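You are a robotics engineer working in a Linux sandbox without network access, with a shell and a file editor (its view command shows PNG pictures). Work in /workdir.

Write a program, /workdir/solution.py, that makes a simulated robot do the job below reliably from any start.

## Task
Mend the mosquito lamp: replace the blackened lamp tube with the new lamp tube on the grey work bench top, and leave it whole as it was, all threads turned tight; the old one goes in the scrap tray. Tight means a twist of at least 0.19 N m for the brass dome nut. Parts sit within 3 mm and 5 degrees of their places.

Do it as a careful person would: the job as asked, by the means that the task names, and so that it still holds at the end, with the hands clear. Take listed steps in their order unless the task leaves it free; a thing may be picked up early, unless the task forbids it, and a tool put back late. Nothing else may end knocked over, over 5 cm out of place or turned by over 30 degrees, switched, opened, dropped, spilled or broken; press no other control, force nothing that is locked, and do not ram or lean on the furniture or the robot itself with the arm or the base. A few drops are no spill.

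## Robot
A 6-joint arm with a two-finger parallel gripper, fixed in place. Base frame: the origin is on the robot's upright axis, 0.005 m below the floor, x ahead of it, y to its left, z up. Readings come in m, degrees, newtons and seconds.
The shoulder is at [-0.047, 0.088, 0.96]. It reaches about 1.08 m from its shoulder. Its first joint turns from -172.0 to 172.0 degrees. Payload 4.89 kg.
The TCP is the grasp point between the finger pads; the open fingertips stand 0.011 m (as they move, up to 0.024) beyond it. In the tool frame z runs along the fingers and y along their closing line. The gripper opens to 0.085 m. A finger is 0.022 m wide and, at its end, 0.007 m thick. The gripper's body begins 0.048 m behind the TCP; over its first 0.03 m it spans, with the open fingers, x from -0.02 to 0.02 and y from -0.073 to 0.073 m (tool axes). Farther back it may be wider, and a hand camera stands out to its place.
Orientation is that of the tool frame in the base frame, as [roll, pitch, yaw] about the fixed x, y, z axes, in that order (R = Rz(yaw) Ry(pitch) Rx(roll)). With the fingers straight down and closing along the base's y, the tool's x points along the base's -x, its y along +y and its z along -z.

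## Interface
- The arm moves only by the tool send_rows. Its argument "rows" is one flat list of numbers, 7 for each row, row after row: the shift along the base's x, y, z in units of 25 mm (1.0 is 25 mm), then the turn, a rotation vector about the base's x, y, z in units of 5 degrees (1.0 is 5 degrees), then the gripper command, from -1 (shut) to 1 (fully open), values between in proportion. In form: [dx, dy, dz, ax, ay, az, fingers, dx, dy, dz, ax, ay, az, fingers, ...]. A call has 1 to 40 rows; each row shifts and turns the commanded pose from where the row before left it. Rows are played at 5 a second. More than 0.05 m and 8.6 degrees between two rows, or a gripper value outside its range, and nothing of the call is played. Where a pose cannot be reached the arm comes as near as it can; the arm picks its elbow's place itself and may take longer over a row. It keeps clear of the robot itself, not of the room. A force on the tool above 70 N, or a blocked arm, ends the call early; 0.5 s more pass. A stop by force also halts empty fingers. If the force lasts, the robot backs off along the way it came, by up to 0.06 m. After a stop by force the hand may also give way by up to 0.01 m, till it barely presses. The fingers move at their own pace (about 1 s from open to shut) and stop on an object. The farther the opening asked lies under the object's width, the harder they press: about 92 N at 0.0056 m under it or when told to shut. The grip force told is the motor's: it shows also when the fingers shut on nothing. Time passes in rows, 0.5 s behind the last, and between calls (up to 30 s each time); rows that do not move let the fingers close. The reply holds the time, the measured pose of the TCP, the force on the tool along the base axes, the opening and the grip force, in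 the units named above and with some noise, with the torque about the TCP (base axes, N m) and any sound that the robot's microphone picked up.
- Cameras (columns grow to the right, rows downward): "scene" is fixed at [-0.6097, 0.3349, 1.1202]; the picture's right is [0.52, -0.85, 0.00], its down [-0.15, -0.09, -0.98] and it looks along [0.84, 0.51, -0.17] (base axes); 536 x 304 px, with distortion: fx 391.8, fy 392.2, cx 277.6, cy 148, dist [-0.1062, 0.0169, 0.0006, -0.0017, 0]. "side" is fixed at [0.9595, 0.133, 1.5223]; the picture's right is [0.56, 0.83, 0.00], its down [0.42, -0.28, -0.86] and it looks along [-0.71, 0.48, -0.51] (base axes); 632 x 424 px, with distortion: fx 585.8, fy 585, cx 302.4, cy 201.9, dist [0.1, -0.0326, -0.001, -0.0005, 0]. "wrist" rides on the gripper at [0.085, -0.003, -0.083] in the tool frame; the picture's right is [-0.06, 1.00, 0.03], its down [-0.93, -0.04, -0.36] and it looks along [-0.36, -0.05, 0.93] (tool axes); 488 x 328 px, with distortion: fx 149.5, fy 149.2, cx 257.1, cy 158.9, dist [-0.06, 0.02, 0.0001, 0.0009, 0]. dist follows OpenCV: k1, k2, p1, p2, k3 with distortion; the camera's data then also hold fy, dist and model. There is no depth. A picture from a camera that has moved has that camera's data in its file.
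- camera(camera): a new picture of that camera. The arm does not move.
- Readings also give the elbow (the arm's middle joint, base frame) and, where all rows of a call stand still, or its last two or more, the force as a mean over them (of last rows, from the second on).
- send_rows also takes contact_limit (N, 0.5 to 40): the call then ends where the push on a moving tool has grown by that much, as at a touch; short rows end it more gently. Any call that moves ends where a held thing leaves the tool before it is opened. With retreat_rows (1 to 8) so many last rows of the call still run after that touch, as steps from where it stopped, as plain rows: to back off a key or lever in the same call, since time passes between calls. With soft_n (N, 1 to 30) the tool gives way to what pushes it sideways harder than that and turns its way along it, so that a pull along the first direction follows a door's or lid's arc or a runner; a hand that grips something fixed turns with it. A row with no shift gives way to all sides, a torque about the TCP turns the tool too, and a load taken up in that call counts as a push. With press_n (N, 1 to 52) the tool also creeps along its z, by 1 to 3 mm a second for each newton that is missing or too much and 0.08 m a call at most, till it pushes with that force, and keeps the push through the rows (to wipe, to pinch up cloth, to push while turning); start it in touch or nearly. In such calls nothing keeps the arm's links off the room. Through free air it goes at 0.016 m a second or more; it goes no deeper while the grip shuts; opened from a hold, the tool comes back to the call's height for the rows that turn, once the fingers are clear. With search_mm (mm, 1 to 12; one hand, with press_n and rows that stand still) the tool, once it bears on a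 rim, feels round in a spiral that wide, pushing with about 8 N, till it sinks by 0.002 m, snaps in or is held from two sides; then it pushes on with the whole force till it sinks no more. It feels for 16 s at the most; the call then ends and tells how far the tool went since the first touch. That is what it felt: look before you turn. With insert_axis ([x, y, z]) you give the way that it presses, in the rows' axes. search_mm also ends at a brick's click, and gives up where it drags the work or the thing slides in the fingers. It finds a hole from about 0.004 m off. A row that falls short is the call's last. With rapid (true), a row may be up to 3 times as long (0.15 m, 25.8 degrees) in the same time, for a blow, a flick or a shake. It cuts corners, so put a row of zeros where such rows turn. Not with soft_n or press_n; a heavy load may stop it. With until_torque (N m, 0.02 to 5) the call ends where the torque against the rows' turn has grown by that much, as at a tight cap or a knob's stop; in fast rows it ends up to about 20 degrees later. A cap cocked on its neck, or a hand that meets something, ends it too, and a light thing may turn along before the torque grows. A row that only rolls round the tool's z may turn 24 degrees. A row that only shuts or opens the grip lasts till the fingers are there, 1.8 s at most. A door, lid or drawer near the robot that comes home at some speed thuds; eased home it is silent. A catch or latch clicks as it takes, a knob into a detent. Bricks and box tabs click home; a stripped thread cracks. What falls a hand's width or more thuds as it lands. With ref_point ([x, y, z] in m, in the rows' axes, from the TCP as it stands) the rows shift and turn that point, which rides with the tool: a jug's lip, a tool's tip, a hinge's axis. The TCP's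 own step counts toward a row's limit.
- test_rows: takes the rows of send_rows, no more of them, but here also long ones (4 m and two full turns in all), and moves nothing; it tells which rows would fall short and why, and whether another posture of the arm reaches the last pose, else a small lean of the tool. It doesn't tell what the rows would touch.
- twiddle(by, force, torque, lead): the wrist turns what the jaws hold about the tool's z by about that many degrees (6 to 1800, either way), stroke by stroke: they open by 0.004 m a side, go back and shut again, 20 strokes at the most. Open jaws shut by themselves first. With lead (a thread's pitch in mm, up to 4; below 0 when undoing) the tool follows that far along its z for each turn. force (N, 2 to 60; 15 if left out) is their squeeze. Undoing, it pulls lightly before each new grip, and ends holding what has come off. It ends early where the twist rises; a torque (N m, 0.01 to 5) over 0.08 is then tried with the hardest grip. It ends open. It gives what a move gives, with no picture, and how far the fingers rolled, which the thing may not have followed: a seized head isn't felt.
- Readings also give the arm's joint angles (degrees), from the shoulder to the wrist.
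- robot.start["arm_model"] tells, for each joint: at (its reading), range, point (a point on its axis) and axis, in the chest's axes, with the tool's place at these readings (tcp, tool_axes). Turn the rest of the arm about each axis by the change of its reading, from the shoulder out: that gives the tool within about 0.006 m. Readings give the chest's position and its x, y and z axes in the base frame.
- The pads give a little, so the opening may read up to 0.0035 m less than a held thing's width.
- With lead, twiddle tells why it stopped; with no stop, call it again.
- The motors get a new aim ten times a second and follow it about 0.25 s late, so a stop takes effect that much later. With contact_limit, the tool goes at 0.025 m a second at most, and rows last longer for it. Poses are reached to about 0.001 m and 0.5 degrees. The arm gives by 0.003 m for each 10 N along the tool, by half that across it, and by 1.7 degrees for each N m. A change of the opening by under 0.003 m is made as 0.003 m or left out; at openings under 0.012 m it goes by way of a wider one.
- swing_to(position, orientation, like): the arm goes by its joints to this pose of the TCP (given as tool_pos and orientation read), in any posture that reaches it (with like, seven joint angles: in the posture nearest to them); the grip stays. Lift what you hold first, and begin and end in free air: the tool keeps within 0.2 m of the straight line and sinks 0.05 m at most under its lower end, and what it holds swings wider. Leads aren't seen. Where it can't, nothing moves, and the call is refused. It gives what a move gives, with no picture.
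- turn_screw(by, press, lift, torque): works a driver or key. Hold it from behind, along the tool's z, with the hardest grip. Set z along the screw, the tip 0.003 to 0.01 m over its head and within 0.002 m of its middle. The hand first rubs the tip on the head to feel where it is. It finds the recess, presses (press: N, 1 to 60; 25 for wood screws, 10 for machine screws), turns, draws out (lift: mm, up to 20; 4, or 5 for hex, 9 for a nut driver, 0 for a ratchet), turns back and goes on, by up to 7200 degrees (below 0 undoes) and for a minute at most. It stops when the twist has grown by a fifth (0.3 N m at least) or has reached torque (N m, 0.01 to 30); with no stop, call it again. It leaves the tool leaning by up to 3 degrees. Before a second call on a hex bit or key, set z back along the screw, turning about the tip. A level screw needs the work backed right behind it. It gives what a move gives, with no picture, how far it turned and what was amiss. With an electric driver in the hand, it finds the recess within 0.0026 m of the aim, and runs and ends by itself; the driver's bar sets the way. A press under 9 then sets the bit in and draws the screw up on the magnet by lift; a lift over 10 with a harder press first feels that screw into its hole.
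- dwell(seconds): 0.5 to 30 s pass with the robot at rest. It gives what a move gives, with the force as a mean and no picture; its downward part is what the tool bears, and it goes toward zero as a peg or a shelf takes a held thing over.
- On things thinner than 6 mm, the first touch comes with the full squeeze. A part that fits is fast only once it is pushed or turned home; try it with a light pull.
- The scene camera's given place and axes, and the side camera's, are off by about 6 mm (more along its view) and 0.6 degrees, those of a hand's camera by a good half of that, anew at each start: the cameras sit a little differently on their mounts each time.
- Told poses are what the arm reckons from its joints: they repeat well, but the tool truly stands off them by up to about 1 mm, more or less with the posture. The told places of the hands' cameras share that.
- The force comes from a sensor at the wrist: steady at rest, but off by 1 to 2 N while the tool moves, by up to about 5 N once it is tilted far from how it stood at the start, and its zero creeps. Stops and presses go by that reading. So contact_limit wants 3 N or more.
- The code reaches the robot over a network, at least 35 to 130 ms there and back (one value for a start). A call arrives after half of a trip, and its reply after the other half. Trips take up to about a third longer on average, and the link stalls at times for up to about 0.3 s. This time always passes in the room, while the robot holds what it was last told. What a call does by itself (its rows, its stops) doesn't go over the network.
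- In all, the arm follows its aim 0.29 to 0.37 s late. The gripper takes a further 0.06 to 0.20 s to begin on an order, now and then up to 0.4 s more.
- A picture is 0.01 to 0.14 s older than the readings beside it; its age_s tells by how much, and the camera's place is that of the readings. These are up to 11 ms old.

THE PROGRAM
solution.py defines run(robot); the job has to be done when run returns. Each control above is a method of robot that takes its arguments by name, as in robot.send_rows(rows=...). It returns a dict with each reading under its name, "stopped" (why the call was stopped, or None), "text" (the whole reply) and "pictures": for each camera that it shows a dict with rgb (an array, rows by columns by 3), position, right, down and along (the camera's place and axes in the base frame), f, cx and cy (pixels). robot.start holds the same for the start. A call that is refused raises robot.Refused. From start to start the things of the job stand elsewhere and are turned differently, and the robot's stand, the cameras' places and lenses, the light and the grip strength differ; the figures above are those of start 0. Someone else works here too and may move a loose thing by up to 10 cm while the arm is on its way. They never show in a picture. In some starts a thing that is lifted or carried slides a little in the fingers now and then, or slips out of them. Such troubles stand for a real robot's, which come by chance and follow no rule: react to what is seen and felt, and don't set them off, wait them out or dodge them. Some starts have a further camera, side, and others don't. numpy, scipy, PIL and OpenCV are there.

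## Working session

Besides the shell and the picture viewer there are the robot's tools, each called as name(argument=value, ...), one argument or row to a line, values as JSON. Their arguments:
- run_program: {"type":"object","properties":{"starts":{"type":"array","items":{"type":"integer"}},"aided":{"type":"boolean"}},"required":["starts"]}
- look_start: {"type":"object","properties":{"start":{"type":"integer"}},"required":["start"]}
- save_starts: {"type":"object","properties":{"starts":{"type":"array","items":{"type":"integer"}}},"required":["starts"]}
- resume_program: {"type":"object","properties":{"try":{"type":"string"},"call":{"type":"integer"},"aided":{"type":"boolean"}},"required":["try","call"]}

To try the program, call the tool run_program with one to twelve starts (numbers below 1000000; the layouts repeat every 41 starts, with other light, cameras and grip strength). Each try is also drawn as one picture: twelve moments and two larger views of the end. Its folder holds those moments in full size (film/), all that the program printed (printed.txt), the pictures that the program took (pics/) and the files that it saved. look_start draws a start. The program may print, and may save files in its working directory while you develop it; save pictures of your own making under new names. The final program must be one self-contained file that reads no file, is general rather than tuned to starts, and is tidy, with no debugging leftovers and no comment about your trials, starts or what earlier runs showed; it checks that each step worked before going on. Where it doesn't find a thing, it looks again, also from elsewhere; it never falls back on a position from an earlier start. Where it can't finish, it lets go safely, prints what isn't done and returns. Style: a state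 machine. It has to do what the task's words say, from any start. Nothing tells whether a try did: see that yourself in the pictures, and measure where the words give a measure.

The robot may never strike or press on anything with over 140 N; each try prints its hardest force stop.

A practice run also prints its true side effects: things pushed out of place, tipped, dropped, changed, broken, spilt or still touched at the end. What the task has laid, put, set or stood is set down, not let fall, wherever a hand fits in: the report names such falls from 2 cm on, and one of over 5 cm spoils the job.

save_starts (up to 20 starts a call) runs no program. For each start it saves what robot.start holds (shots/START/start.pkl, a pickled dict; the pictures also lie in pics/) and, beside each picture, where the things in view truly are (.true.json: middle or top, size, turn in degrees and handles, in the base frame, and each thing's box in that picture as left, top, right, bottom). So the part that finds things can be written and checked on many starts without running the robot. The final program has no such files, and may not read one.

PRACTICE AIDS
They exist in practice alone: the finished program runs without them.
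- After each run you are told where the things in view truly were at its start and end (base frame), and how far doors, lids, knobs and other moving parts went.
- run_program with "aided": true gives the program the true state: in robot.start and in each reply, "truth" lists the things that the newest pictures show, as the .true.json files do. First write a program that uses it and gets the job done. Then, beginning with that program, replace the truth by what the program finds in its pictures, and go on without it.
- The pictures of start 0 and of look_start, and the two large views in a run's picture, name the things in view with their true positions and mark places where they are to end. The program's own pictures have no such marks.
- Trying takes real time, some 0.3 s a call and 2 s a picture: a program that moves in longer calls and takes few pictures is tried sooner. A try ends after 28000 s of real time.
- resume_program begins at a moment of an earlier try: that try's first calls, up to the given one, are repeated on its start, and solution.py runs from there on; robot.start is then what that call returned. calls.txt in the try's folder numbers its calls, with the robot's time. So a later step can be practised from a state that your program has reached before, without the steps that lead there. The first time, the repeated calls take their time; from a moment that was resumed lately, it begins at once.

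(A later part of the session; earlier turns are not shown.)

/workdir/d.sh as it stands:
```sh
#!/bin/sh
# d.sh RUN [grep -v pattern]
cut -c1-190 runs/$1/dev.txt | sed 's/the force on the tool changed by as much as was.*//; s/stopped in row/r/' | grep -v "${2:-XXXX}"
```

run_program(
  starts=[328,329,330,331,332,333,334,335,336,337,338,339],
  aided=true,
)

```text
start 328: the program ran to its end; ended at 1086 s after 482 calls; force stops 0; side effects: none; picture: runs/048_start328/film.png
truly, at the start (base frame, m): mosquito lamp base middle [0.077, 0.703, 0.825], turned -35.0 degrees; lamp tube middle [-0.017, 0.925, 0.793], turned 175.0 degrees; lamp tube middle [0.059, 0.716, 0.812], turned -35.0 degrees; lamp cage middle [0.077, 0.703, 0.819], turned -35.0 degrees; lamp roof middle [0.077, 0.703, 0.88], turned -35.0 degrees; brass dome nut middle [0.077, 0.703, 0.903], turned 88.0 degrees; blackened lamp tube middle [0.096, 0.69, 0.812], turned -35.0 degrees; scrap tray top [0.222, 0.839, 0.749], turned 0.0 degrees; tennis ball middle [-0.208, 0.721, 0.782], turned -59.0 degrees; brown lost property dish middle [-0.208, 0.721, 0.758], turned -59.0 degrees; thumb nut middle [-0.376, 0.817, 0.756], turned 51.0 degrees
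truly, at the end (base frame, m): mosquito lamp base middle [0.078, 0.703, 0.825], turned -35.0 degrees; lamp tube middle [0.096, 0.691, 0.812], turned -35.0 degrees; lamp tube middle [0.06, 0.716, 0.812], turned -35.0 degrees; lamp cage middle [0.078, 0.703, 0.819], turned -36.0 degrees; lamp roof middle [0.078, 0.704, 0.88], turned -33.0 degrees; brass dome nut middle [0.078, 0.703, 0.902], turned 77.0 degrees; blackened lamp tube middle [0.228, 0.838, 0.756], turned 0.0 degrees; scrap tray top [0.222, 0.839, 0.749], turned 0.0 degrees; scrap tray middle [0.222, 0.839, 0.758], turned 0.0 degrees; tennis ball middle [-0.208, 0.721, 0.782], turned -59.0 degrees; brown lost property dish middle [-0.208, 0.721, 0.758], turned -59.0 degrees
The lamp is mended; its nut took a twist of 0.33 N m.

start 329: the program ran to its end; ended at 943 s after 437 calls; force stops 0; side effects: none; picture: runs/048_start329/film.png
truly, at the start (base frame, m): mosquito lamp base middle [0.534, 0.682, 0.821], turned -69.0 degrees; lamp tube middle [0.507, 0.872, 0.79], turned 71.0 degrees; lamp tube middle [0.526, 0.703, 0.809], turned -69.0 degrees; lamp cage middle [0.534, 0.682, 0.816], turned -69.0 degrees; lamp roof middle [0.534, 0.682, 0.876], turned -69.0 degrees; brass dome nut middle [0.534, 0.682, 0.899], turned 63.0 degrees; blackened lamp tube middle [0.542, 0.661, 0.809], turned -69.0 degrees; scrap tray top [0.753, 0.599, 0.747], turned -38.0 degrees; tennis ball middle [0.335, 0.781, 0.78], turned -18.0 degrees; thumb nut middle [0.182, 0.883, 0.754], turned -37.0 degrees; thumb nut middle [0.254, 0.863, 0.754], turned -64.0 degrees; brown lost property dish middle [0.335, 0.781, 0.755], turned -18.0 degrees
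truly, at the end (base frame, m): mosquito lamp base middle [0.534, 0.682, 0.821], turned -69.0 degrees; lamp tube middle [0.542, 0.661, 0.809], turned 111.0 degrees; lamp tube middle [0.526, 0.703, 0.809], turned -69.0 degrees; lamp cage middle [0.535, 0.682, 0.816], turned -69.0 degrees; lamp roof middle [0.534, 0.682, 0.876], turned -69.0 degrees; brass dome nut middle [0.534, 0.682, 0.897], turned -175.0 degrees; blackened lamp tube middle [0.747, 0.601, 0.754], turned -37.0 degrees; scrap tray top [0.755, 0.597, 0.747], turned -38.0 degrees; tennis ball middle [0.335, 0.781, 0.78], turned -18.0 degrees; brown lost property dish middle [0.335, 0.781, 0.755], turned -18.0 degrees; scrap tray middle [0.755, 0.597, 0.757], turned -38.0 degrees; lamp leaflet middle [0.735, 0.936, 0.868], turned -33.0 degrees
The lamp is mended; its nut took a twist of 0.34 N m.

start 330: the program ran to its end; ended at 992 s after 467 calls; force stops 0; side effects: none; picture: runs/048_start330/film.png
truly, at the start (base frame, m): mosquito lamp base middle [0.129, 0.628, 0.819], turned -8.0 degrees; lamp tube middle [0.187, 0.722, 0.788], turned -169.0 degrees; lamp tube middle [0.107, 0.631, 0.807], turned -8.0 degrees; lamp cage middle [0.129, 0.628, 0.814], turned -8.0 degrees; lamp roof middle [0.129, 0.628, 0.874], turned -8.0 degrees; brass dome nut middle [0.129, 0.628, 0.896], turned -8.0 degrees; blackened lamp tube middle [0.151, 0.625, 0.807], turned -8.0 degrees; scrap tray top [0.28, 0.775, 0.744], turned -21.0 degrees; tennis ball middle [-0.218, 0.694, 0.777], turned -60.0 degrees
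truly, at the end (base frame, m): mosquito lamp base middle [0.13, 0.63, 0.819], turned -8.0 degrees; lamp tube middle [0.152, 0.627, 0.807], turned -9.0 degrees; lamp tube middle [0.108, 0.633, 0.807], turned -8.0 degrees; lamp cage middle [0.13, 0.63, 0.814], turned -9.0 degrees; lamp roof middle [0.131, 0.63, 0.874], turned -8.0 degrees; brass dome nut middle [0.13, 0.63, 0.896], turned 6.0 degrees; blackened lamp tube middle [0.29, 0.774, 0.751], turned 159.0 degrees; scrap tray top [0.28, 0.775, 0.744], turned -21.0 degrees; scrap tray middle [0.28, 0.775, 0.753], turned -21.0 degrees
The lamp is mended; its nut took a twist of 0.33 N m.

start 331: the program ran to its end; ended at 915 s after 421 calls; force stops 0; side effects: none; picture: runs/048_start331/film.png
truly, at the start (base frame, m): mosquito lamp base middle [0.476, 0.749, 0.819], turned -74.0 degrees; lamp tube middle [0.279, 0.852, 0.787], turned 78.0 degrees; lamp tube middle [0.469, 0.771, 0.806], turned -74.0 degrees; lamp cage middle [0.476, 0.749, 0.813], turned -74.0 degrees; lamp roof middle [0.476, 0.749, 0.875], turned -74.0 degrees; brass dome nut middle [0.476, 0.749, 0.899], turned 86.0 degrees; blackened lamp tube middle [0.482, 0.727, 0.806], turned -74.0 degrees; scrap tray top [0.626, 0.629, 0.742], turned -37.0 degrees
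truly, at the end (base frame, m): mosquito lamp base middle [0.476, 0.749, 0.819], turned -73.0 degrees; lamp tube middle [0.482, 0.727, 0.806], turned 106.0 degrees; lamp tube middle [0.469, 0.771, 0.806], turned -73.0 degrees; lamp cage middle [0.477, 0.749, 0.813], turned -73.0 degrees; lamp roof middle [0.476, 0.75, 0.875], turned -73.0 degrees; brass dome nut middle [0.476, 0.749, 0.897], turned -34.0 degrees; blackened lamp tube middle [0.628, 0.626, 0.749], turned -36.0 degrees; scrap tray top [0.626, 0.629, 0.742], turned -37.0 degrees; lamp leaflet middle [0.608, 0.987, 0.861], turned -44.0 degrees; scrap tray middle [0.626, 0.629, 0.752], turned -37.0 degrees; tennis ball middle [0.16, 0.762, 0.775], turned 28.0 degrees
The lamp is mended; its nut took a twist of 0.30 N m.

start 332: the program ran to its end; ended at 977 s after 441 calls; force stops 0; side effects: none; picture: runs/048_start332/film.png
truly, at the start (base frame, m): mosquito lamp base middle [0.284, 0.589, 0.815], turned -16.0 degrees; lamp tube middle [0.483, 0.686, 0.783], turned -137.0 degrees; lamp tube middle [0.262, 0.595, 0.802], turned -16.0 degrees; lamp cage middle [0.284, 0.589, 0.809], turned -16.0 degrees; lamp roof middle [0.284, 0.589, 0.871], turned -16.0 degrees; brass dome nut middle [0.284, 0.589, 0.893], turned -131.0 degrees; blackened lamp tube middle [0.306, 0.582, 0.802], turned -16.0 degrees; scrap tray top [0.317, 0.745, 0.738], turned -117.0 degrees; tennis ball middle [0.061, 0.768, 0.771], turned 22.0 degrees; brown lost property dish middle [0.061, 0.768, 0.747], turned 22.0 degrees; scrap tray middle [0.317, 0.745, 0.749], turned -117.0 degrees; pink pump middle [0.062, 0.937, 0.794], turned -31.0 degrees; yellow pump head middle [0.063, 0.873, 0.745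], turned -35.0 degrees; thumb nut middle [-0.122, 0.742, 0.744], turned -72.0 degrees; teal pump head middle [-0.003, 0.862, 0.745], turned 8.0 degrees; pink pump head middle [-0.063, 0.851, 0.745], turned -27.0 degrees
truly, at the end (base frame, m): mosquito lamp base middle [0.284, 0.589, 0.815], turned -16.0 degrees; lamp tube middle [0.306, 0.582, 0.802], turned -16.0 degrees; lamp tube middle [0.262, 0.595, 0.802], turned -16.0 degrees; lamp cage middle [0.284, 0.589, 0.809], turned -16.0 degrees; lamp roof middle [0.284, 0.589, 0.871], turned -16.0 degrees; brass dome nut middle [0.284, 0.589, 0.893], turned -50.0 degrees; blackened lamp tube middle [0.315, 0.741, 0.746], turned -117.0 degrees; scrap tray top [0.317, 0.745, 0.738], turned -117.0 degrees; scrap tray middle [0.317, 0.745, 0.749], turned -117.0 degrees; tennis ball middle [0.061, 0.768, 0.771], turned 22.0 degrees; brown lost property dish middle [0.061, 0.768, 0.747], turned 22.0 degrees; lamp leaflet middle [0.437, 0.936, 0.875], turned -34.0 degrees
The lamp is mended; its nut took a twist of 0.36 N m.

start 333: the program ran to its end; ended at 1015 s after 461 calls; force stops 0; side effects: none; picture: runs/048_start333/film.png
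truly, at the start (base frame, m): mosquito lamp base middle [0.415, 0.675, 0.819], turned -19.0 degrees; lamp tube middle [0.323, 0.791, 0.787], turned -130.0 degrees; lamp tube middle [0.394, 0.682, 0.806], turned -19.0 degrees; lamp cage middle [0.415, 0.675, 0.813], turned -19.0 degrees; lamp roof middle [0.415, 0.675, 0.874], turned -19.0 degrees; brass dome nut middle [0.415, 0.675, 0.896], turned -19.0 degrees; blackened lamp tube middle [0.436, 0.667, 0.806], turned -19.0 degrees; scrap tray top [0.581, 0.564, 0.743], turned -51.0 degrees; tennis ball middle [0.166, 0.769, 0.776], turned -14.0 degrees
truly, at the end (base frame, m): mosquito lamp base middle [0.415, 0.675, 0.819], turned -19.0 degrees; lamp tube middle [0.435, 0.668, 0.806], turned -19.0 degrees; lamp tube middle [0.393, 0.682, 0.806], turned -19.0 degrees; lamp cage middle [0.414, 0.675, 0.813], turned -19.0 degrees; lamp roof middle [0.414, 0.675, 0.874], turned -19.0 degrees; brass dome nut middle [0.415, 0.675, 0.896], turned 53.0 degrees; blackened lamp tube middle [0.585, 0.557, 0.75], turned 129.0 degrees; scrap tray top [0.581, 0.564, 0.743], turned -51.0 degrees; lamp leaflet middle [0.542, 0.896, 0.867], turned -51.0 degrees; scrap tray middle [0.581, 0.564, 0.754], turned -51.0 degrees; tennis ball middle [0.166, 0.769, 0.776], turned -14.0 degrees; brown lost property dish middle [0.166, 0.769, 0.751], turned -14.0 degrees; yellow pump head middle [0.178, 0.863, 0.749], turned -60.0 degrees; pink pump middle [0.184, 0.966, 0.798], turned -37.0 degrees
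The lamp is mended; its nut took a twist of 0.33 N m.

start 334: the program ran to its end; ended at 865 s after 370 calls; force stops 0; side effects: none; picture: runs/048_start334/film.png
truly, at the start (base frame, m): mosquito lamp base middle [0.315, 0.667, 0.824], turned -28.0 degrees; lamp tube middle [0.196, 0.904, 0.792], turned -124.0 degrees; lamp tube middle [0.295, 0.678, 0.811], turned -28.0 degrees; lamp cage middle [0.315, 0.667, 0.818], turned -28.0 degrees; lamp roof middle [0.315, 0.667, 0.879], turned -28.0 degrees; brass dome nut middle [0.315, 0.667, 0.903], turned -50.0 degrees; blackened lamp tube middle [0.335, 0.657, 0.811], turned -28.0 degrees; scrap tray top [0.353, 0.841, 0.748], turned -10.0 degrees; tennis ball middle [-0.14, 0.74, 0.78], turned -20.0 degrees; brown lost property dish middle [-0.14, 0.74, 0.756], turned -20.0 degrees; scrap tray middle [0.353, 0.841, 0.758], turned -10.0 degrees
truly, at the end (base frame, m): mosquito lamp base middle [0.315, 0.667, 0.824], turned -28.0 degrees; lamp tube middle [0.336, 0.657, 0.811], turned -27.0 degrees; lamp tube middle [0.295, 0.678, 0.811], turned -28.0 degrees; lamp cage middle [0.003, 0.67, 0.77], turned 63.0 degrees; lamp roof middle [0.187, 0.812, 0.755], turned 1.0 degrees; brass dome nut middle [0.203, 0.732, 0.754], turned 11.0 degrees; blackened lamp tube middle [0.347, 0.841, 0.755], turned -10.0 degrees; scrap tray top [0.354, 0.841, 0.748], turned -10.0 degrees; tennis ball middle [-0.14, 0.74, 0.78], turned -20.0 degrees; brown lost property dish middle [-0.14, 0.74, 0.756], turned -20.0 degrees; yellow pump head middle [-0.227, 0.861, 0.755], turned 2.0 degrees; pink pump middle [-0.196, 0.953, 0.808], turned -6.0 degrees; thumb nut middle [-0.323, 0.755,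 0.754], turned -25.0 degrees; thumb nut middle [-0.353, 0.7, 0.754], turned 46.0 degrees; yellow pump middle [-0.251, 0.958, 0.808], turned -6.0 degrees; teal pump head middle [-0.323, 0.839, 0.755], turned -51.0 degrees
fit_cage: the cage slipped out
fit_cage: the cage is not where it was
fit_cage: the fingers did not find the cage
fit_cage: the cage is not where it was
fit_cage: the cage is not where it was
fit_cage: the fingers did not find the cage
Not done: the cage is not on the lamp; the roof is not on the lamp; the dome nut is not on the lamp; the dome nut is not tightened

start 335: the program ran to its end; ended at 973 s after 458 calls; force stops 0; side effects: none; picture: runs/048_start335/film.png
truly, at the start (base frame, m): mosquito lamp base middle [0.205, 0.613, 0.826], turned 12.0 degrees; lamp tube middle [0.058, 0.835, 0.794], turned -34.0 degrees; lamp tube middle [0.183, 0.608, 0.814], turned 12.0 degrees; lamp cage middle [0.205, 0.613, 0.821], turned 12.0 degrees; lamp roof middle [0.205, 0.613, 0.882], turned 12.0 degrees; brass dome nut middle [0.205, 0.613, 0.904], turned 148.0 degrees; blackened lamp tube middle [0.227, 0.617, 0.814], turned 12.0 degrees; scrap tray top [0.257, 0.788, 0.75], turned 139.0 degrees; tennis ball middle [-0.08, 0.705, 0.783], turned -7.0 degrees; thumb nut middle [-0.276, 0.697, 0.757], turned -20.0 degrees; brown lost property dish middle [-0.08, 0.705, 0.758], turned -7.0 degrees; thumb nut middle [-0.324, 0.726, 0.757], turned 16.0 degrees; teal pump head middle [-0.262, 0.786, 0.757], turned -27.0 degrees; pink pump middle [-0.164, 0.9, 0.81], turned -8.0 degrees; yellow pump head middle [-0.206, 0.835, 0.757], turned 44.0 degrees
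truly, at the end (base frame, m): mosquito lamp base middle [0.204, 0.613, 0.826], turned 12.0 degrees; lamp tube middle [0.226, 0.618, 0.814], turned 12.0 degrees; lamp tube middle [0.182, 0.608, 0.814], turned 12.0 degrees; lamp cage middle [0.203, 0.613, 0.821], turned 12.0 degrees; lamp roof middle [0.204, 0.612, 0.882], turned 12.0 degrees; brass dome nut middle [0.204, 0.613, 0.904], turned -65.0 degrees; blackened lamp tube middle [0.254, 0.792, 0.758], turned -41.0 degrees; scrap tray top [0.258, 0.788, 0.75], turned 139.0 degrees; scrap tray middle [0.258, 0.788, 0.761], turned 139.0 degrees; tennis ball middle [-0.08, 0.705, 0.783], turned -7.0 degrees; brown lost property dish middle [-0.08, 0.705, 0.758], turned -7.0 degrees
The lamp is mended; its nut took a twist of 0.34 N m.

start 336: the program ran to its end; ended at 958 s after 438 calls; force stops 0; side effects: none; picture: runs/048_start336/film.png
truly, at the start (base frame, m): mosquito lamp base middle [0.368, 0.547, 0.816], turned -74.0 degrees; lamp tube middle [0.265, 0.691, 0.784], turned -174.0 degrees; lamp tube middle [0.362, 0.569, 0.803], turned -74.0 degrees; lamp cage middle [0.368, 0.547, 0.81], turned -74.0 degrees; lamp roof middle [0.368, 0.547, 0.871], turned -74.0 degrees; brass dome nut middle [0.368, 0.547, 0.893], turned -74.0 degrees; blackened lamp tube middle [0.374, 0.526, 0.803], turned -74.0 degrees; scrap tray top [0.485, 0.436, 0.74], turned -113.0 degrees; scrap tray middle [0.485, 0.436, 0.75], turned -113.0 degrees
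truly, at the end (base frame, m): mosquito lamp base middle [0.369, 0.548, 0.816], turned -73.0 degrees; lamp tube middle [0.375, 0.526, 0.803], turned -74.0 degrees; lamp tube middle [0.362, 0.569, 0.803], turned -73.0 degrees; lamp cage middle [0.369, 0.547, 0.81], turned -73.0 degrees; lamp roof middle [0.369, 0.547, 0.871], turned -73.0 degrees; brass dome nut middle [0.369, 0.548, 0.893], turned -118.0 degrees; blackened lamp tube middle [0.488, 0.441, 0.747], turned 67.0 degrees; scrap tray top [0.485, 0.436, 0.74], turned -113.0 degrees; lamp leaflet middle [0.553, 0.725, 0.862], turned -26.0 degrees; tennis ball middle [0.192, 0.639, 0.773], turned -62.0 degrees; scrap tray middle [0.485, 0.436, 0.75], turned -113.0 degrees; brown lost property dish middle [0.192, 0.639, 0.748], turned -62.0 degrees; pink pump middle [0.234, 0.885, 0.797], turned -40.0 degrees; yellow pump head middle [0.189, 0.795, 0.747], turned -18.0 degrees
The lamp is mended; its nut took a twist of 0.43 N m.

start 337: the program ran to its end; ended at 987 s after 443 calls; force stops 0; side effects: none; picture: runs/048_start337/film.png
truly, at the start (base frame, m): mosquito lamp base middle [0.107, 0.641, 0.813], turned -16.0 degrees; lamp tube middle [-0.061, 0.845, 0.783], turned -162.0 degrees; lamp tube middle [0.087, 0.647, 0.802], turned -16.0 degrees; lamp cage middle [0.107, 0.641, 0.808], turned -16.0 degrees; lamp roof middle [0.107, 0.641, 0.866], turned -16.0 degrees; brass dome nut middle [0.107, 0.641, 0.887], turned -16.0 degrees; blackened lamp tube middle [0.128, 0.635, 0.802], turned -16.0 degrees; scrap tray top [0.103, 0.775, 0.741], turned -9.0 degrees
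truly, at the end (base frame, m): mosquito lamp base middle [0.107, 0.641, 0.813], turned -16.0 degrees; lamp tube middle [0.128, 0.635, 0.802], turned -17.0 degrees; lamp tube middle [0.087, 0.647, 0.802], turned -16.0 degrees; lamp cage middle [0.107, 0.641, 0.808], turned -16.0 degrees; lamp roof middle [0.108, 0.64, 0.866], turned -16.0 degrees; brass dome nut middle [0.107, 0.641, 0.887], turned -113.0 degrees; blackened lamp tube middle [0.109, 0.772, 0.747], turned 171.0 degrees; scrap tray top [0.103, 0.775, 0.741], turned -9.0 degrees; scrap tray middle [0.103, 0.775, 0.75], turned -9.0 degrees; tennis ball middle [-0.21, 0.62, 0.773], turned -16.0 degrees; lamp leaflet middle [0.111, 1.018, 0.872], turned 4.0 degrees
The lamp is mended; its nut took a twist of 0.28 N m.

start 338: the program ran to its end; ended at 934 s after 450 calls; force stops 0; side effects: none; picture: runs/048_start338/film.png
truly, at the start (base frame, m): mosquito lamp base middle [0.03, 0.697, 0.809], turned 22.0 degrees; lamp tube middle [-0.302, 0.759, 0.779], turned 106.0 degrees; lamp tube middle [0.01, 0.689, 0.797], turned 22.0 degrees; lamp cage middle [0.03, 0.697, 0.804], turned 22.0 degrees; lamp roof middle [0.03, 0.697, 0.861], turned 22.0 degrees; brass dome nut middle [0.03, 0.697, 0.882], turned -101.0 degrees; blackened lamp tube middle [0.05, 0.705, 0.797], turned 22.0 degrees; scrap tray top [0.176, 0.822, 0.737], turned -5.0 degrees; tennis ball middle [-0.216, 0.663, 0.77], turned -4.0 degrees; brown lost property dish middle [-0.216, 0.663, 0.746], turned -4.0 degrees
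truly, at the end (base frame, m): mosquito lamp base middle [0.03, 0.698, 0.809], turned 22.0 degrees; lamp tube middle [0.05, 0.706, 0.797], turned -158.0 degrees; lamp tube middle [0.01, 0.69, 0.797], turned 22.0 degrees; lamp cage middle [0.03, 0.698, 0.804], turned 21.0 degrees; lamp roof middle [0.03, 0.697, 0.861], turned 22.0 degrees; brass dome nut middle [0.03, 0.698, 0.882], turned -100.0 degrees; blackened lamp tube middle [0.183, 0.82, 0.744], turned 175.0 degrees; scrap tray top [0.172, 0.824, 0.737], turned -5.0 degrees; scrap tray middle [0.172, 0.824, 0.747], turned -5.0 degrees; tennis ball middle [-0.216, 0.663, 0.77], turned -4.0 degrees; brown lost property dish middle [-0.216, 0.663, 0.746], turned -4.0 degrees; lamp leaflet middle [0.024, 1.057, 0.874], turned 6.0 degrees
The lamp is mended; its nut took a twist of 0.34 N m.

start 339: the program ran to its end; ended at 899 s after 436 calls; force stops 0; side effects: none; picture: runs/048_start339/film.png
truly, at the start (base frame, m): mosquito lamp base middle [0.507, 0.658, 0.818], turned -45.0 degrees; lamp tube middle [0.552, 0.532, 0.786], turned 33.0 degrees; lamp tube middle [0.491, 0.674, 0.806], turned -45.0 degrees; lamp cage middle [0.507, 0.658, 0.813], turned -45.0 degrees; lamp roof middle [0.507, 0.658, 0.874], turned -45.0 degrees; brass dome nut middle [0.507, 0.658, 0.896], turned -45.0 degrees; blackened lamp tube middle [0.523, 0.641, 0.806], turned -45.0 degrees; scrap tray top [0.677, 0.543, 0.741], turned -42.0 degrees
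truly, at the end (base frame, m): mosquito lamp base middle [0.507, 0.658, 0.818], turned -45.0 degrees; lamp tube middle [0.523, 0.642, 0.806], turned 134.0 degrees; lamp tube middle [0.491, 0.674, 0.806], turned -45.0 degrees; lamp cage middle [0.507, 0.657, 0.813], turned -45.0 degrees; lamp roof middle [0.508, 0.658, 0.874], turned -45.0 degrees; brass dome nut middle [0.507, 0.658, 0.896], turned -144.0 degrees; blackened lamp tube middle [0.681, 0.536, 0.749], turned -43.0 degrees; scrap tray top [0.677, 0.543, 0.741], turned -42.0 degrees; lamp leaflet middle [0.671, 0.826, 0.864], turned -26.0 degrees; scrap tray middle [0.677, 0.543, 0.751], turned -42.0 degrees; tennis ball middle [0.251, 0.707, 0.774], turned -72.0 degrees; brown lost property dish middle [0.251, 0.707, 0.75], turned -72.0 degrees; pink pump middle [0.284, 0.959, 0.8], turned -40.0 degrees
The lamp is mended; its nut took a twist of 0.33 N m.
```

```bash
cd /workdir && cp -r src src_bak_048 && ls && wc -l src/*.py && ./d.sh 048_start334 | tail -80
```

```text
c1.pkl
c2.pkl
cal.pkl
d.sh
dev.py
dev2.py
dev3.py
dev4.py
e1.py
e10.py
e11.py
e12.py
e13.py
e14.py
e2.py
e3.py
e30.py
e31.py
e32.py
e4.py
e5.py
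e6.py
e7.py
e8.py
e9.py
ed.py
lib0.py
mk.sh
mont.py
o1.txt
o2.txt
ov.py
pics
runs
s2.py
shots
show.py
solution.py
src
src_bak_024
src_bak_032
src_bak_039
src_bak_043
src_bak_045
src_bak_048
st.py
start0
summ.py
t1.py
t10.py
t11.py
t12.py
t13.py
t14.py
t14b.py
t15.py
t16.py
t17.py
t18.py
t2.py
t20.py
t21.py
t22.py
t23.py
t24.py
t3.py
t30.py
t31.py
t32.py
t33.py
t34.py
t35.py
t36.py
t4.py
t40.py
t40s.py
t41.py
t42.py
t43.py
t44.py
t45.py
t46.py
t47.py
t48.py
t5.py
t50.py
t51.py
t52.py
t53.py
t54.py
t6.py
t7.py
t8.py
t9.py
tl.py
v
x.sh
xhead.py
   92 src/a_head.py
  174 src/b_arm.py
  100 src/c_shapes.py
   92 src/d_things.py
  123 src/e_view.py
  132 src/f_fit.py
  159 src/g_search.py
  222 src/h_scene.py
  293 src/i_hand.py
  362 src/j_job.py
 1749 total
 404.2 #169   confirm scrap tray pic 33 0.76 0.76/0.56@0 0.73/0.34@14 d [0.5 0.5] -0.5 ERR[1.9 -0.5 -1.2] yaw -0.0 tilt 0.0/0
 415.6 #172       stop r 14: 
 419.0 #172     touch True bottom 8.2
 431.1 #176 STATE scrap_old_tube
 439.1 #180   recognise scrap tray pic 35 2 0.84/0.86@0 0.56/0.77@19 0.51/0.66@22 0.48/0.40@17 ERR[1.1 -1.2 -1.2] yaw 0.5 tilt 0.0/0
 439.1 #180   cover 0.31
 439.1 #180 STATE fit_new_tube
 447.0 #184   recognise new tube pic 37 2 0.67/0.80@0 0.55/0.76@2 0.41/0.77@2 0.41/0.57@8 ERR[0.4 0.1 -0.6] yaw -0.8 tilt 0.0/0
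 447.0 #184   take new tube mark -2 pitch -5
 455.9 #187   confirm new tube pic 38 0.58 0.58/0.92@0 0.38/0.79@11 d [0.1 0.0] -0.5 ERR[0.5 0.1 -0.6] yaw -1.3 tilt 0.0/0
 465.1 #191   close new tube gap-w -0.1 38.8 [0.93 0.18 0.  ] j6 19
 475.0 #195   study new tube pic 39 0.79 0.82 0.82 0.72 0.43 0.45 0.44 0.45 ERR[0.6 -0.2 -0.2] yaw -0.9 tilt 0.2/0 
 483.4 #197       stop r 23: 
 488.6 #197     touch True bottom -0.0
 493.2 #200   confirm new tube pic 40 0.66 0.66/0.89@0 d [-0.2 0.3] 0.1 ERR[0.9 0.5 -0.6] yaw -0.9 tilt 0.0/0
 501.1 #204   recognise new tube pic 42 2 0.74/0.74@0 0.47/0.73@1 0.36/0.55@3 0.35/0.57@3 ERR[0.7 0.4 -0.6] yaw -0.3 tilt 0.0/0
 501.1 #204   take new tube mark -1 pitch 0
 509.1 #207   confirm new tube pic 43 0.80 0.80/0.92@0 d [0.2 -0.3] -0.7 ERR[0.9 0.1 -0.6] yaw -1.0 tilt 0.0/0
 522.7 #214   close new tube gap-w -0.1 36.3 [ 1.3   1.6  -0.07] j6 -11
 533.6 #218   study new tube pic 44 0.79 0.81 0.69 0.69 0.50 0.51 0.54 0.51 ERR[1.1 -0.4 -0.4] yaw -9.7 tilt 0.2/0 SLID [-0.0 -0.0 -0.0] [-0.0 0.0 -9.6] -> ERR[1.1 -0.4 -0.4] yaw -0.1 tilt 0
 533.6 #218   confirm lamp base pic 44 0.74 0.75/0.57@0 0.61/0.34@34 d [0.5 -0.1] 0.2 ERR[1.1 -0.0 -0.8] yaw 0.2 tilt 0.0/0
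 542.4 #221   study new tube pic 45 0.66 0.72 0.67 0.48 0.46 0.43 0.40 0.38 ERR[1.1 0.2 -0.5] yaw -0.8 tilt 0.2/0 
 548.7 #227       stop r 21: 
 553.4 #227     touch True bottom 19.5 seat [-0.6 -1.0 -0.7]
 555.8 #228     press [1.06 1.41 3.32] [-0.6 -1.0 -0.7]
 555.8 #229   study new tube pic 46 0.71 0.73 0.74 0.55 0.59 0.58 0.61 0.59 ERR[0.7 0.0 -0.1] yaw -0.5 tilt 0.2/0 
 561.3 #233   confirm lamp base pic 47 0.75 0.75/0.16@0 0.44/0.22@29 d [0.5 0.1] 0.0 ERR[1.2 0.2 -0.8] yaw 0.2 tilt 0.0/0
 561.3 #233   confirm new tube pic 47 0.73 0.73/0.83@0 0.52/0.75@6 d [0.9 0.4] 0.1 ERR[0.5 -0.1 0.7] yaw -0.7 tilt 0.0/0
 561.3 #233 STATE fit_cage
 570.2 #237   recognise cage pic 49 2 0.71/0.83@0 0.49/0.51@13 0.46/0.61@14 0.42/0.46@16 ERR[0.4 0.1 -0.1] yaw -0.1 tilt 0.0/0
 570.2 #237   take cage mark -0 pitch 0
 578.5 #240   confirm cage pic 50 0.69 0.69/0.83@0 0.41/0.75@13 d [-0.1 0.1] -0.3 ERR[0.4 0.1 -0.1] yaw -0.4 tilt 0.0/0
 588.5 #244   close cage gap-w -0.3 44.8 [1.31 0.67 0.81] j6 -0
 595.3 #248       stop r 10: the held thing left the tool; the commanded pose is [0.9, 1.0, 0.3] z 0.2908 ['heard: thud']
 597.8 #248 PRINT fit_cage: the cage slipped out
 597.8 #248 STATE recover
 610.7 #255   recognise cage pic 52 2 0.35/0.67@0 0.34/0.79@19 0.33/0.70@26 0.31/0.79@18 NONE
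 628.4 #267   recognise cage pic 58 6 0.34/0.61@0 0.34/0.72@23 0.34/0.64@15 0.33/0.66@10 NONE
 652.8 #279   recognise cage pic 64 6 0.38/0.85@0 0.37/0.82@19 0.37/0.71@19 0.37/0.84@21 NONE
 652.8 #279   recognise cage pic 64 2 0.35/0.67@0 0.34/0.79@19 0.33/0.70@26 0.31/0.79@18 ERR[14.9 -3.7 27.9] yaw -82.4 tilt 0.0/90
 672.4 #283   recognise cage pic 66 2 0.36/0.83@0 0.34/0.79@18 0.34/0.66@17 0.33/0.78@14 NONE
 672.4 #283   recognise cage pic 66 2 0.36/0.83@0 0.34/0.79@18 0.34/0.66@17 0.33/0.78@14 ERR[0.6 -16.6 27.9] yaw 85.8 tilt 0.0/90
 682.2 #287   recognise cage pic 68 2 0.42/0.83@0 0.39/0.71@18 0.39/0.78@12 0.37/0.73@16 ERR[0.0 -17.0 27.9] yaw 88.8 tilt 0.0/90
 692.3 #291   recognise lamp base pic 70 2 0.75/0.20@0 0.39/0.34@31 0.37/0.34@30 0.34/0.22@0 ERR[0.7 0.2 -0.8] yaw 0.2 tilt 0.0/0
 692.3 #291 STATE fit_cage
 702.3 #295   recognise cage pic 72 2 0.39/0.84@0 0.38/0.74@17 0.36/0.74@15 0.36/0.81@10 ERR[-0.6 -17.2 27.9] yaw 89.4 tilt 0.0/90
 702.3 #295   take cage mark -3 pitch 0
 709.9 #298   confirm cage pic 73 0.28 0.36/0.81@0 0.34/0.64@21 FAILED ERR[-0.6 -17.2 27.9] yaw 89.4 tilt 0.0/90
 709.9 #298 PRINT fit_cage: the cage is not where it was
 709.9 #298 STATE recover
 723.4 #305   recognise lamp base pic 75 2 0.74/0.19@0 0.40/0.34@29 0.36/0.34@30 0.33/0.22@1 ERR[0.7 0.2 -0.8] yaw 0.2 tilt 0.0/0
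 723.4 #305 STATE fit_cage
 733.4 #309   recognise cage pic 77 2 0.41/0.83@0 0.37/0.73@18 0.34/0.73@16 0.32/0.76@13 ERR[-1.0 -17.5 27.9] yaw 90.0 tilt 0.0/90
 733.4 #309   take cage mark -3 pitch 0
 741.1 #312   confirm cage pic 78 0.27 0.33/0.58@0 0.33/0.90@22 d [-0.2 -0.2] -1.4 ERR[-1.2 -17.6 27.9] yaw 88.6 tilt 0.0/90
 755.0 #319 PRINT fit_cage: the fingers did not find the cage
 755.0 #319 STATE recover
 769.2 #326   recognise lamp base pic 80 2 0.74/0.20@0 0.38/0.34@30 0.36/0.34@31 0.33/0.22@1 ERR[0.6 0.0 -0.8] yaw 0.2 tilt 0.0/0
 769.2 #326 STATE fit_cage
 779.3 #330   recognise cage pic 82 2 0.42/0.83@0 0.39/0.75@17 0.36/0.74@16 0.33/0.72@7 ERR[-1.3 -17.7 27.9] yaw -89.0 tilt 0.0/90
 779.3 #330   take cage mark -4 pitch 0
 787.0 #333   confirm cage pic 83 0.25 0.37/0.80@0 0.37/0.66@21 FAILED ERR[-1.3 -17.7 27.9] yaw -89.0 tilt 0.0/90
 787.0 #333 PRINT fit_cage: the cage is not where it was
 787.0 #333 STATE recover
 800.5 #340   recognise lamp base pic 85 2 0.73/0.19@0 0.39/0.34@29 0.36/0.33@31 0.34/0.22@0 ERR[0.5 0.1 -0.8] yaw 0.2 tilt 0.0/0
 800.5 #340 STATE fit_cage
 810.6 #344   recognise cage pic 87 2 0.41/0.83@0 0.37/0.73@18 0.36/0.72@16 0.34/0.70@8 ERR[-1.4 -17.8 27.9] yaw -89.0 tilt 0.0/90
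 810.6 #344   take cage mark -4 pitch 0
 818.1 #347   confirm cage pic 88 0.27 0.39/0.63@0 0.38/0.64@19 FAILED ERR[-1.4 -17.8 27.9] yaw -89.0 tilt 0.0/90
 818.1 #347 PRINT fit_cage: the cage is not where it was
 818.1 #347 STATE recover
 831.7 #354   recognise lamp base pic 90 2 0.76/0.19@0 0.38/0.34@30 0.36/0.34@30 0.34/0.22@0 ERR[0.8 0.1 -0.8] yaw 0.2 tilt 0.0/0
 831.7 #354 STATE fit_cage
 841.8 #358   recognise cage pic 92 2 0.40/0.82@0 0.36/0.75@16 0.36/0.73@15 0.32/0.71@7 ERR[-1.1 -18.1 27.9] yaw -88.9 tilt 0.0/90
 841.8 #358   take cage mark -4 pitch 0
 849.4 #361   confirm cage pic 93 0.28 0.36/0.81@0 0.34/0.67@19 d [-0.2 0.6] -1.8 ERR[-1.3 -17.5 27.9] yaw 89.3 tilt 0.0/90
 860.7 #366 PRINT fit_cage: the fingers did not find the cage
 860.7 #366 STATE give_up
 860.7 #366 PRINT Not done: the cage is not on the lamp; the roof is not on the lamp; the dome nut is not on the lamp; the dome nut is not tightened
 865.2 #370 END [('p base', [0.315, 0.667, 0.824], -28.0, 0), ('p tube', [0.336, 0.657, 0.811], -27.0, 0), ('p tube', [0.295, 0.678, 0.811], -28.0, 0), ('p cage', [0.003, 0.67, 0.77], 63.0, 
```

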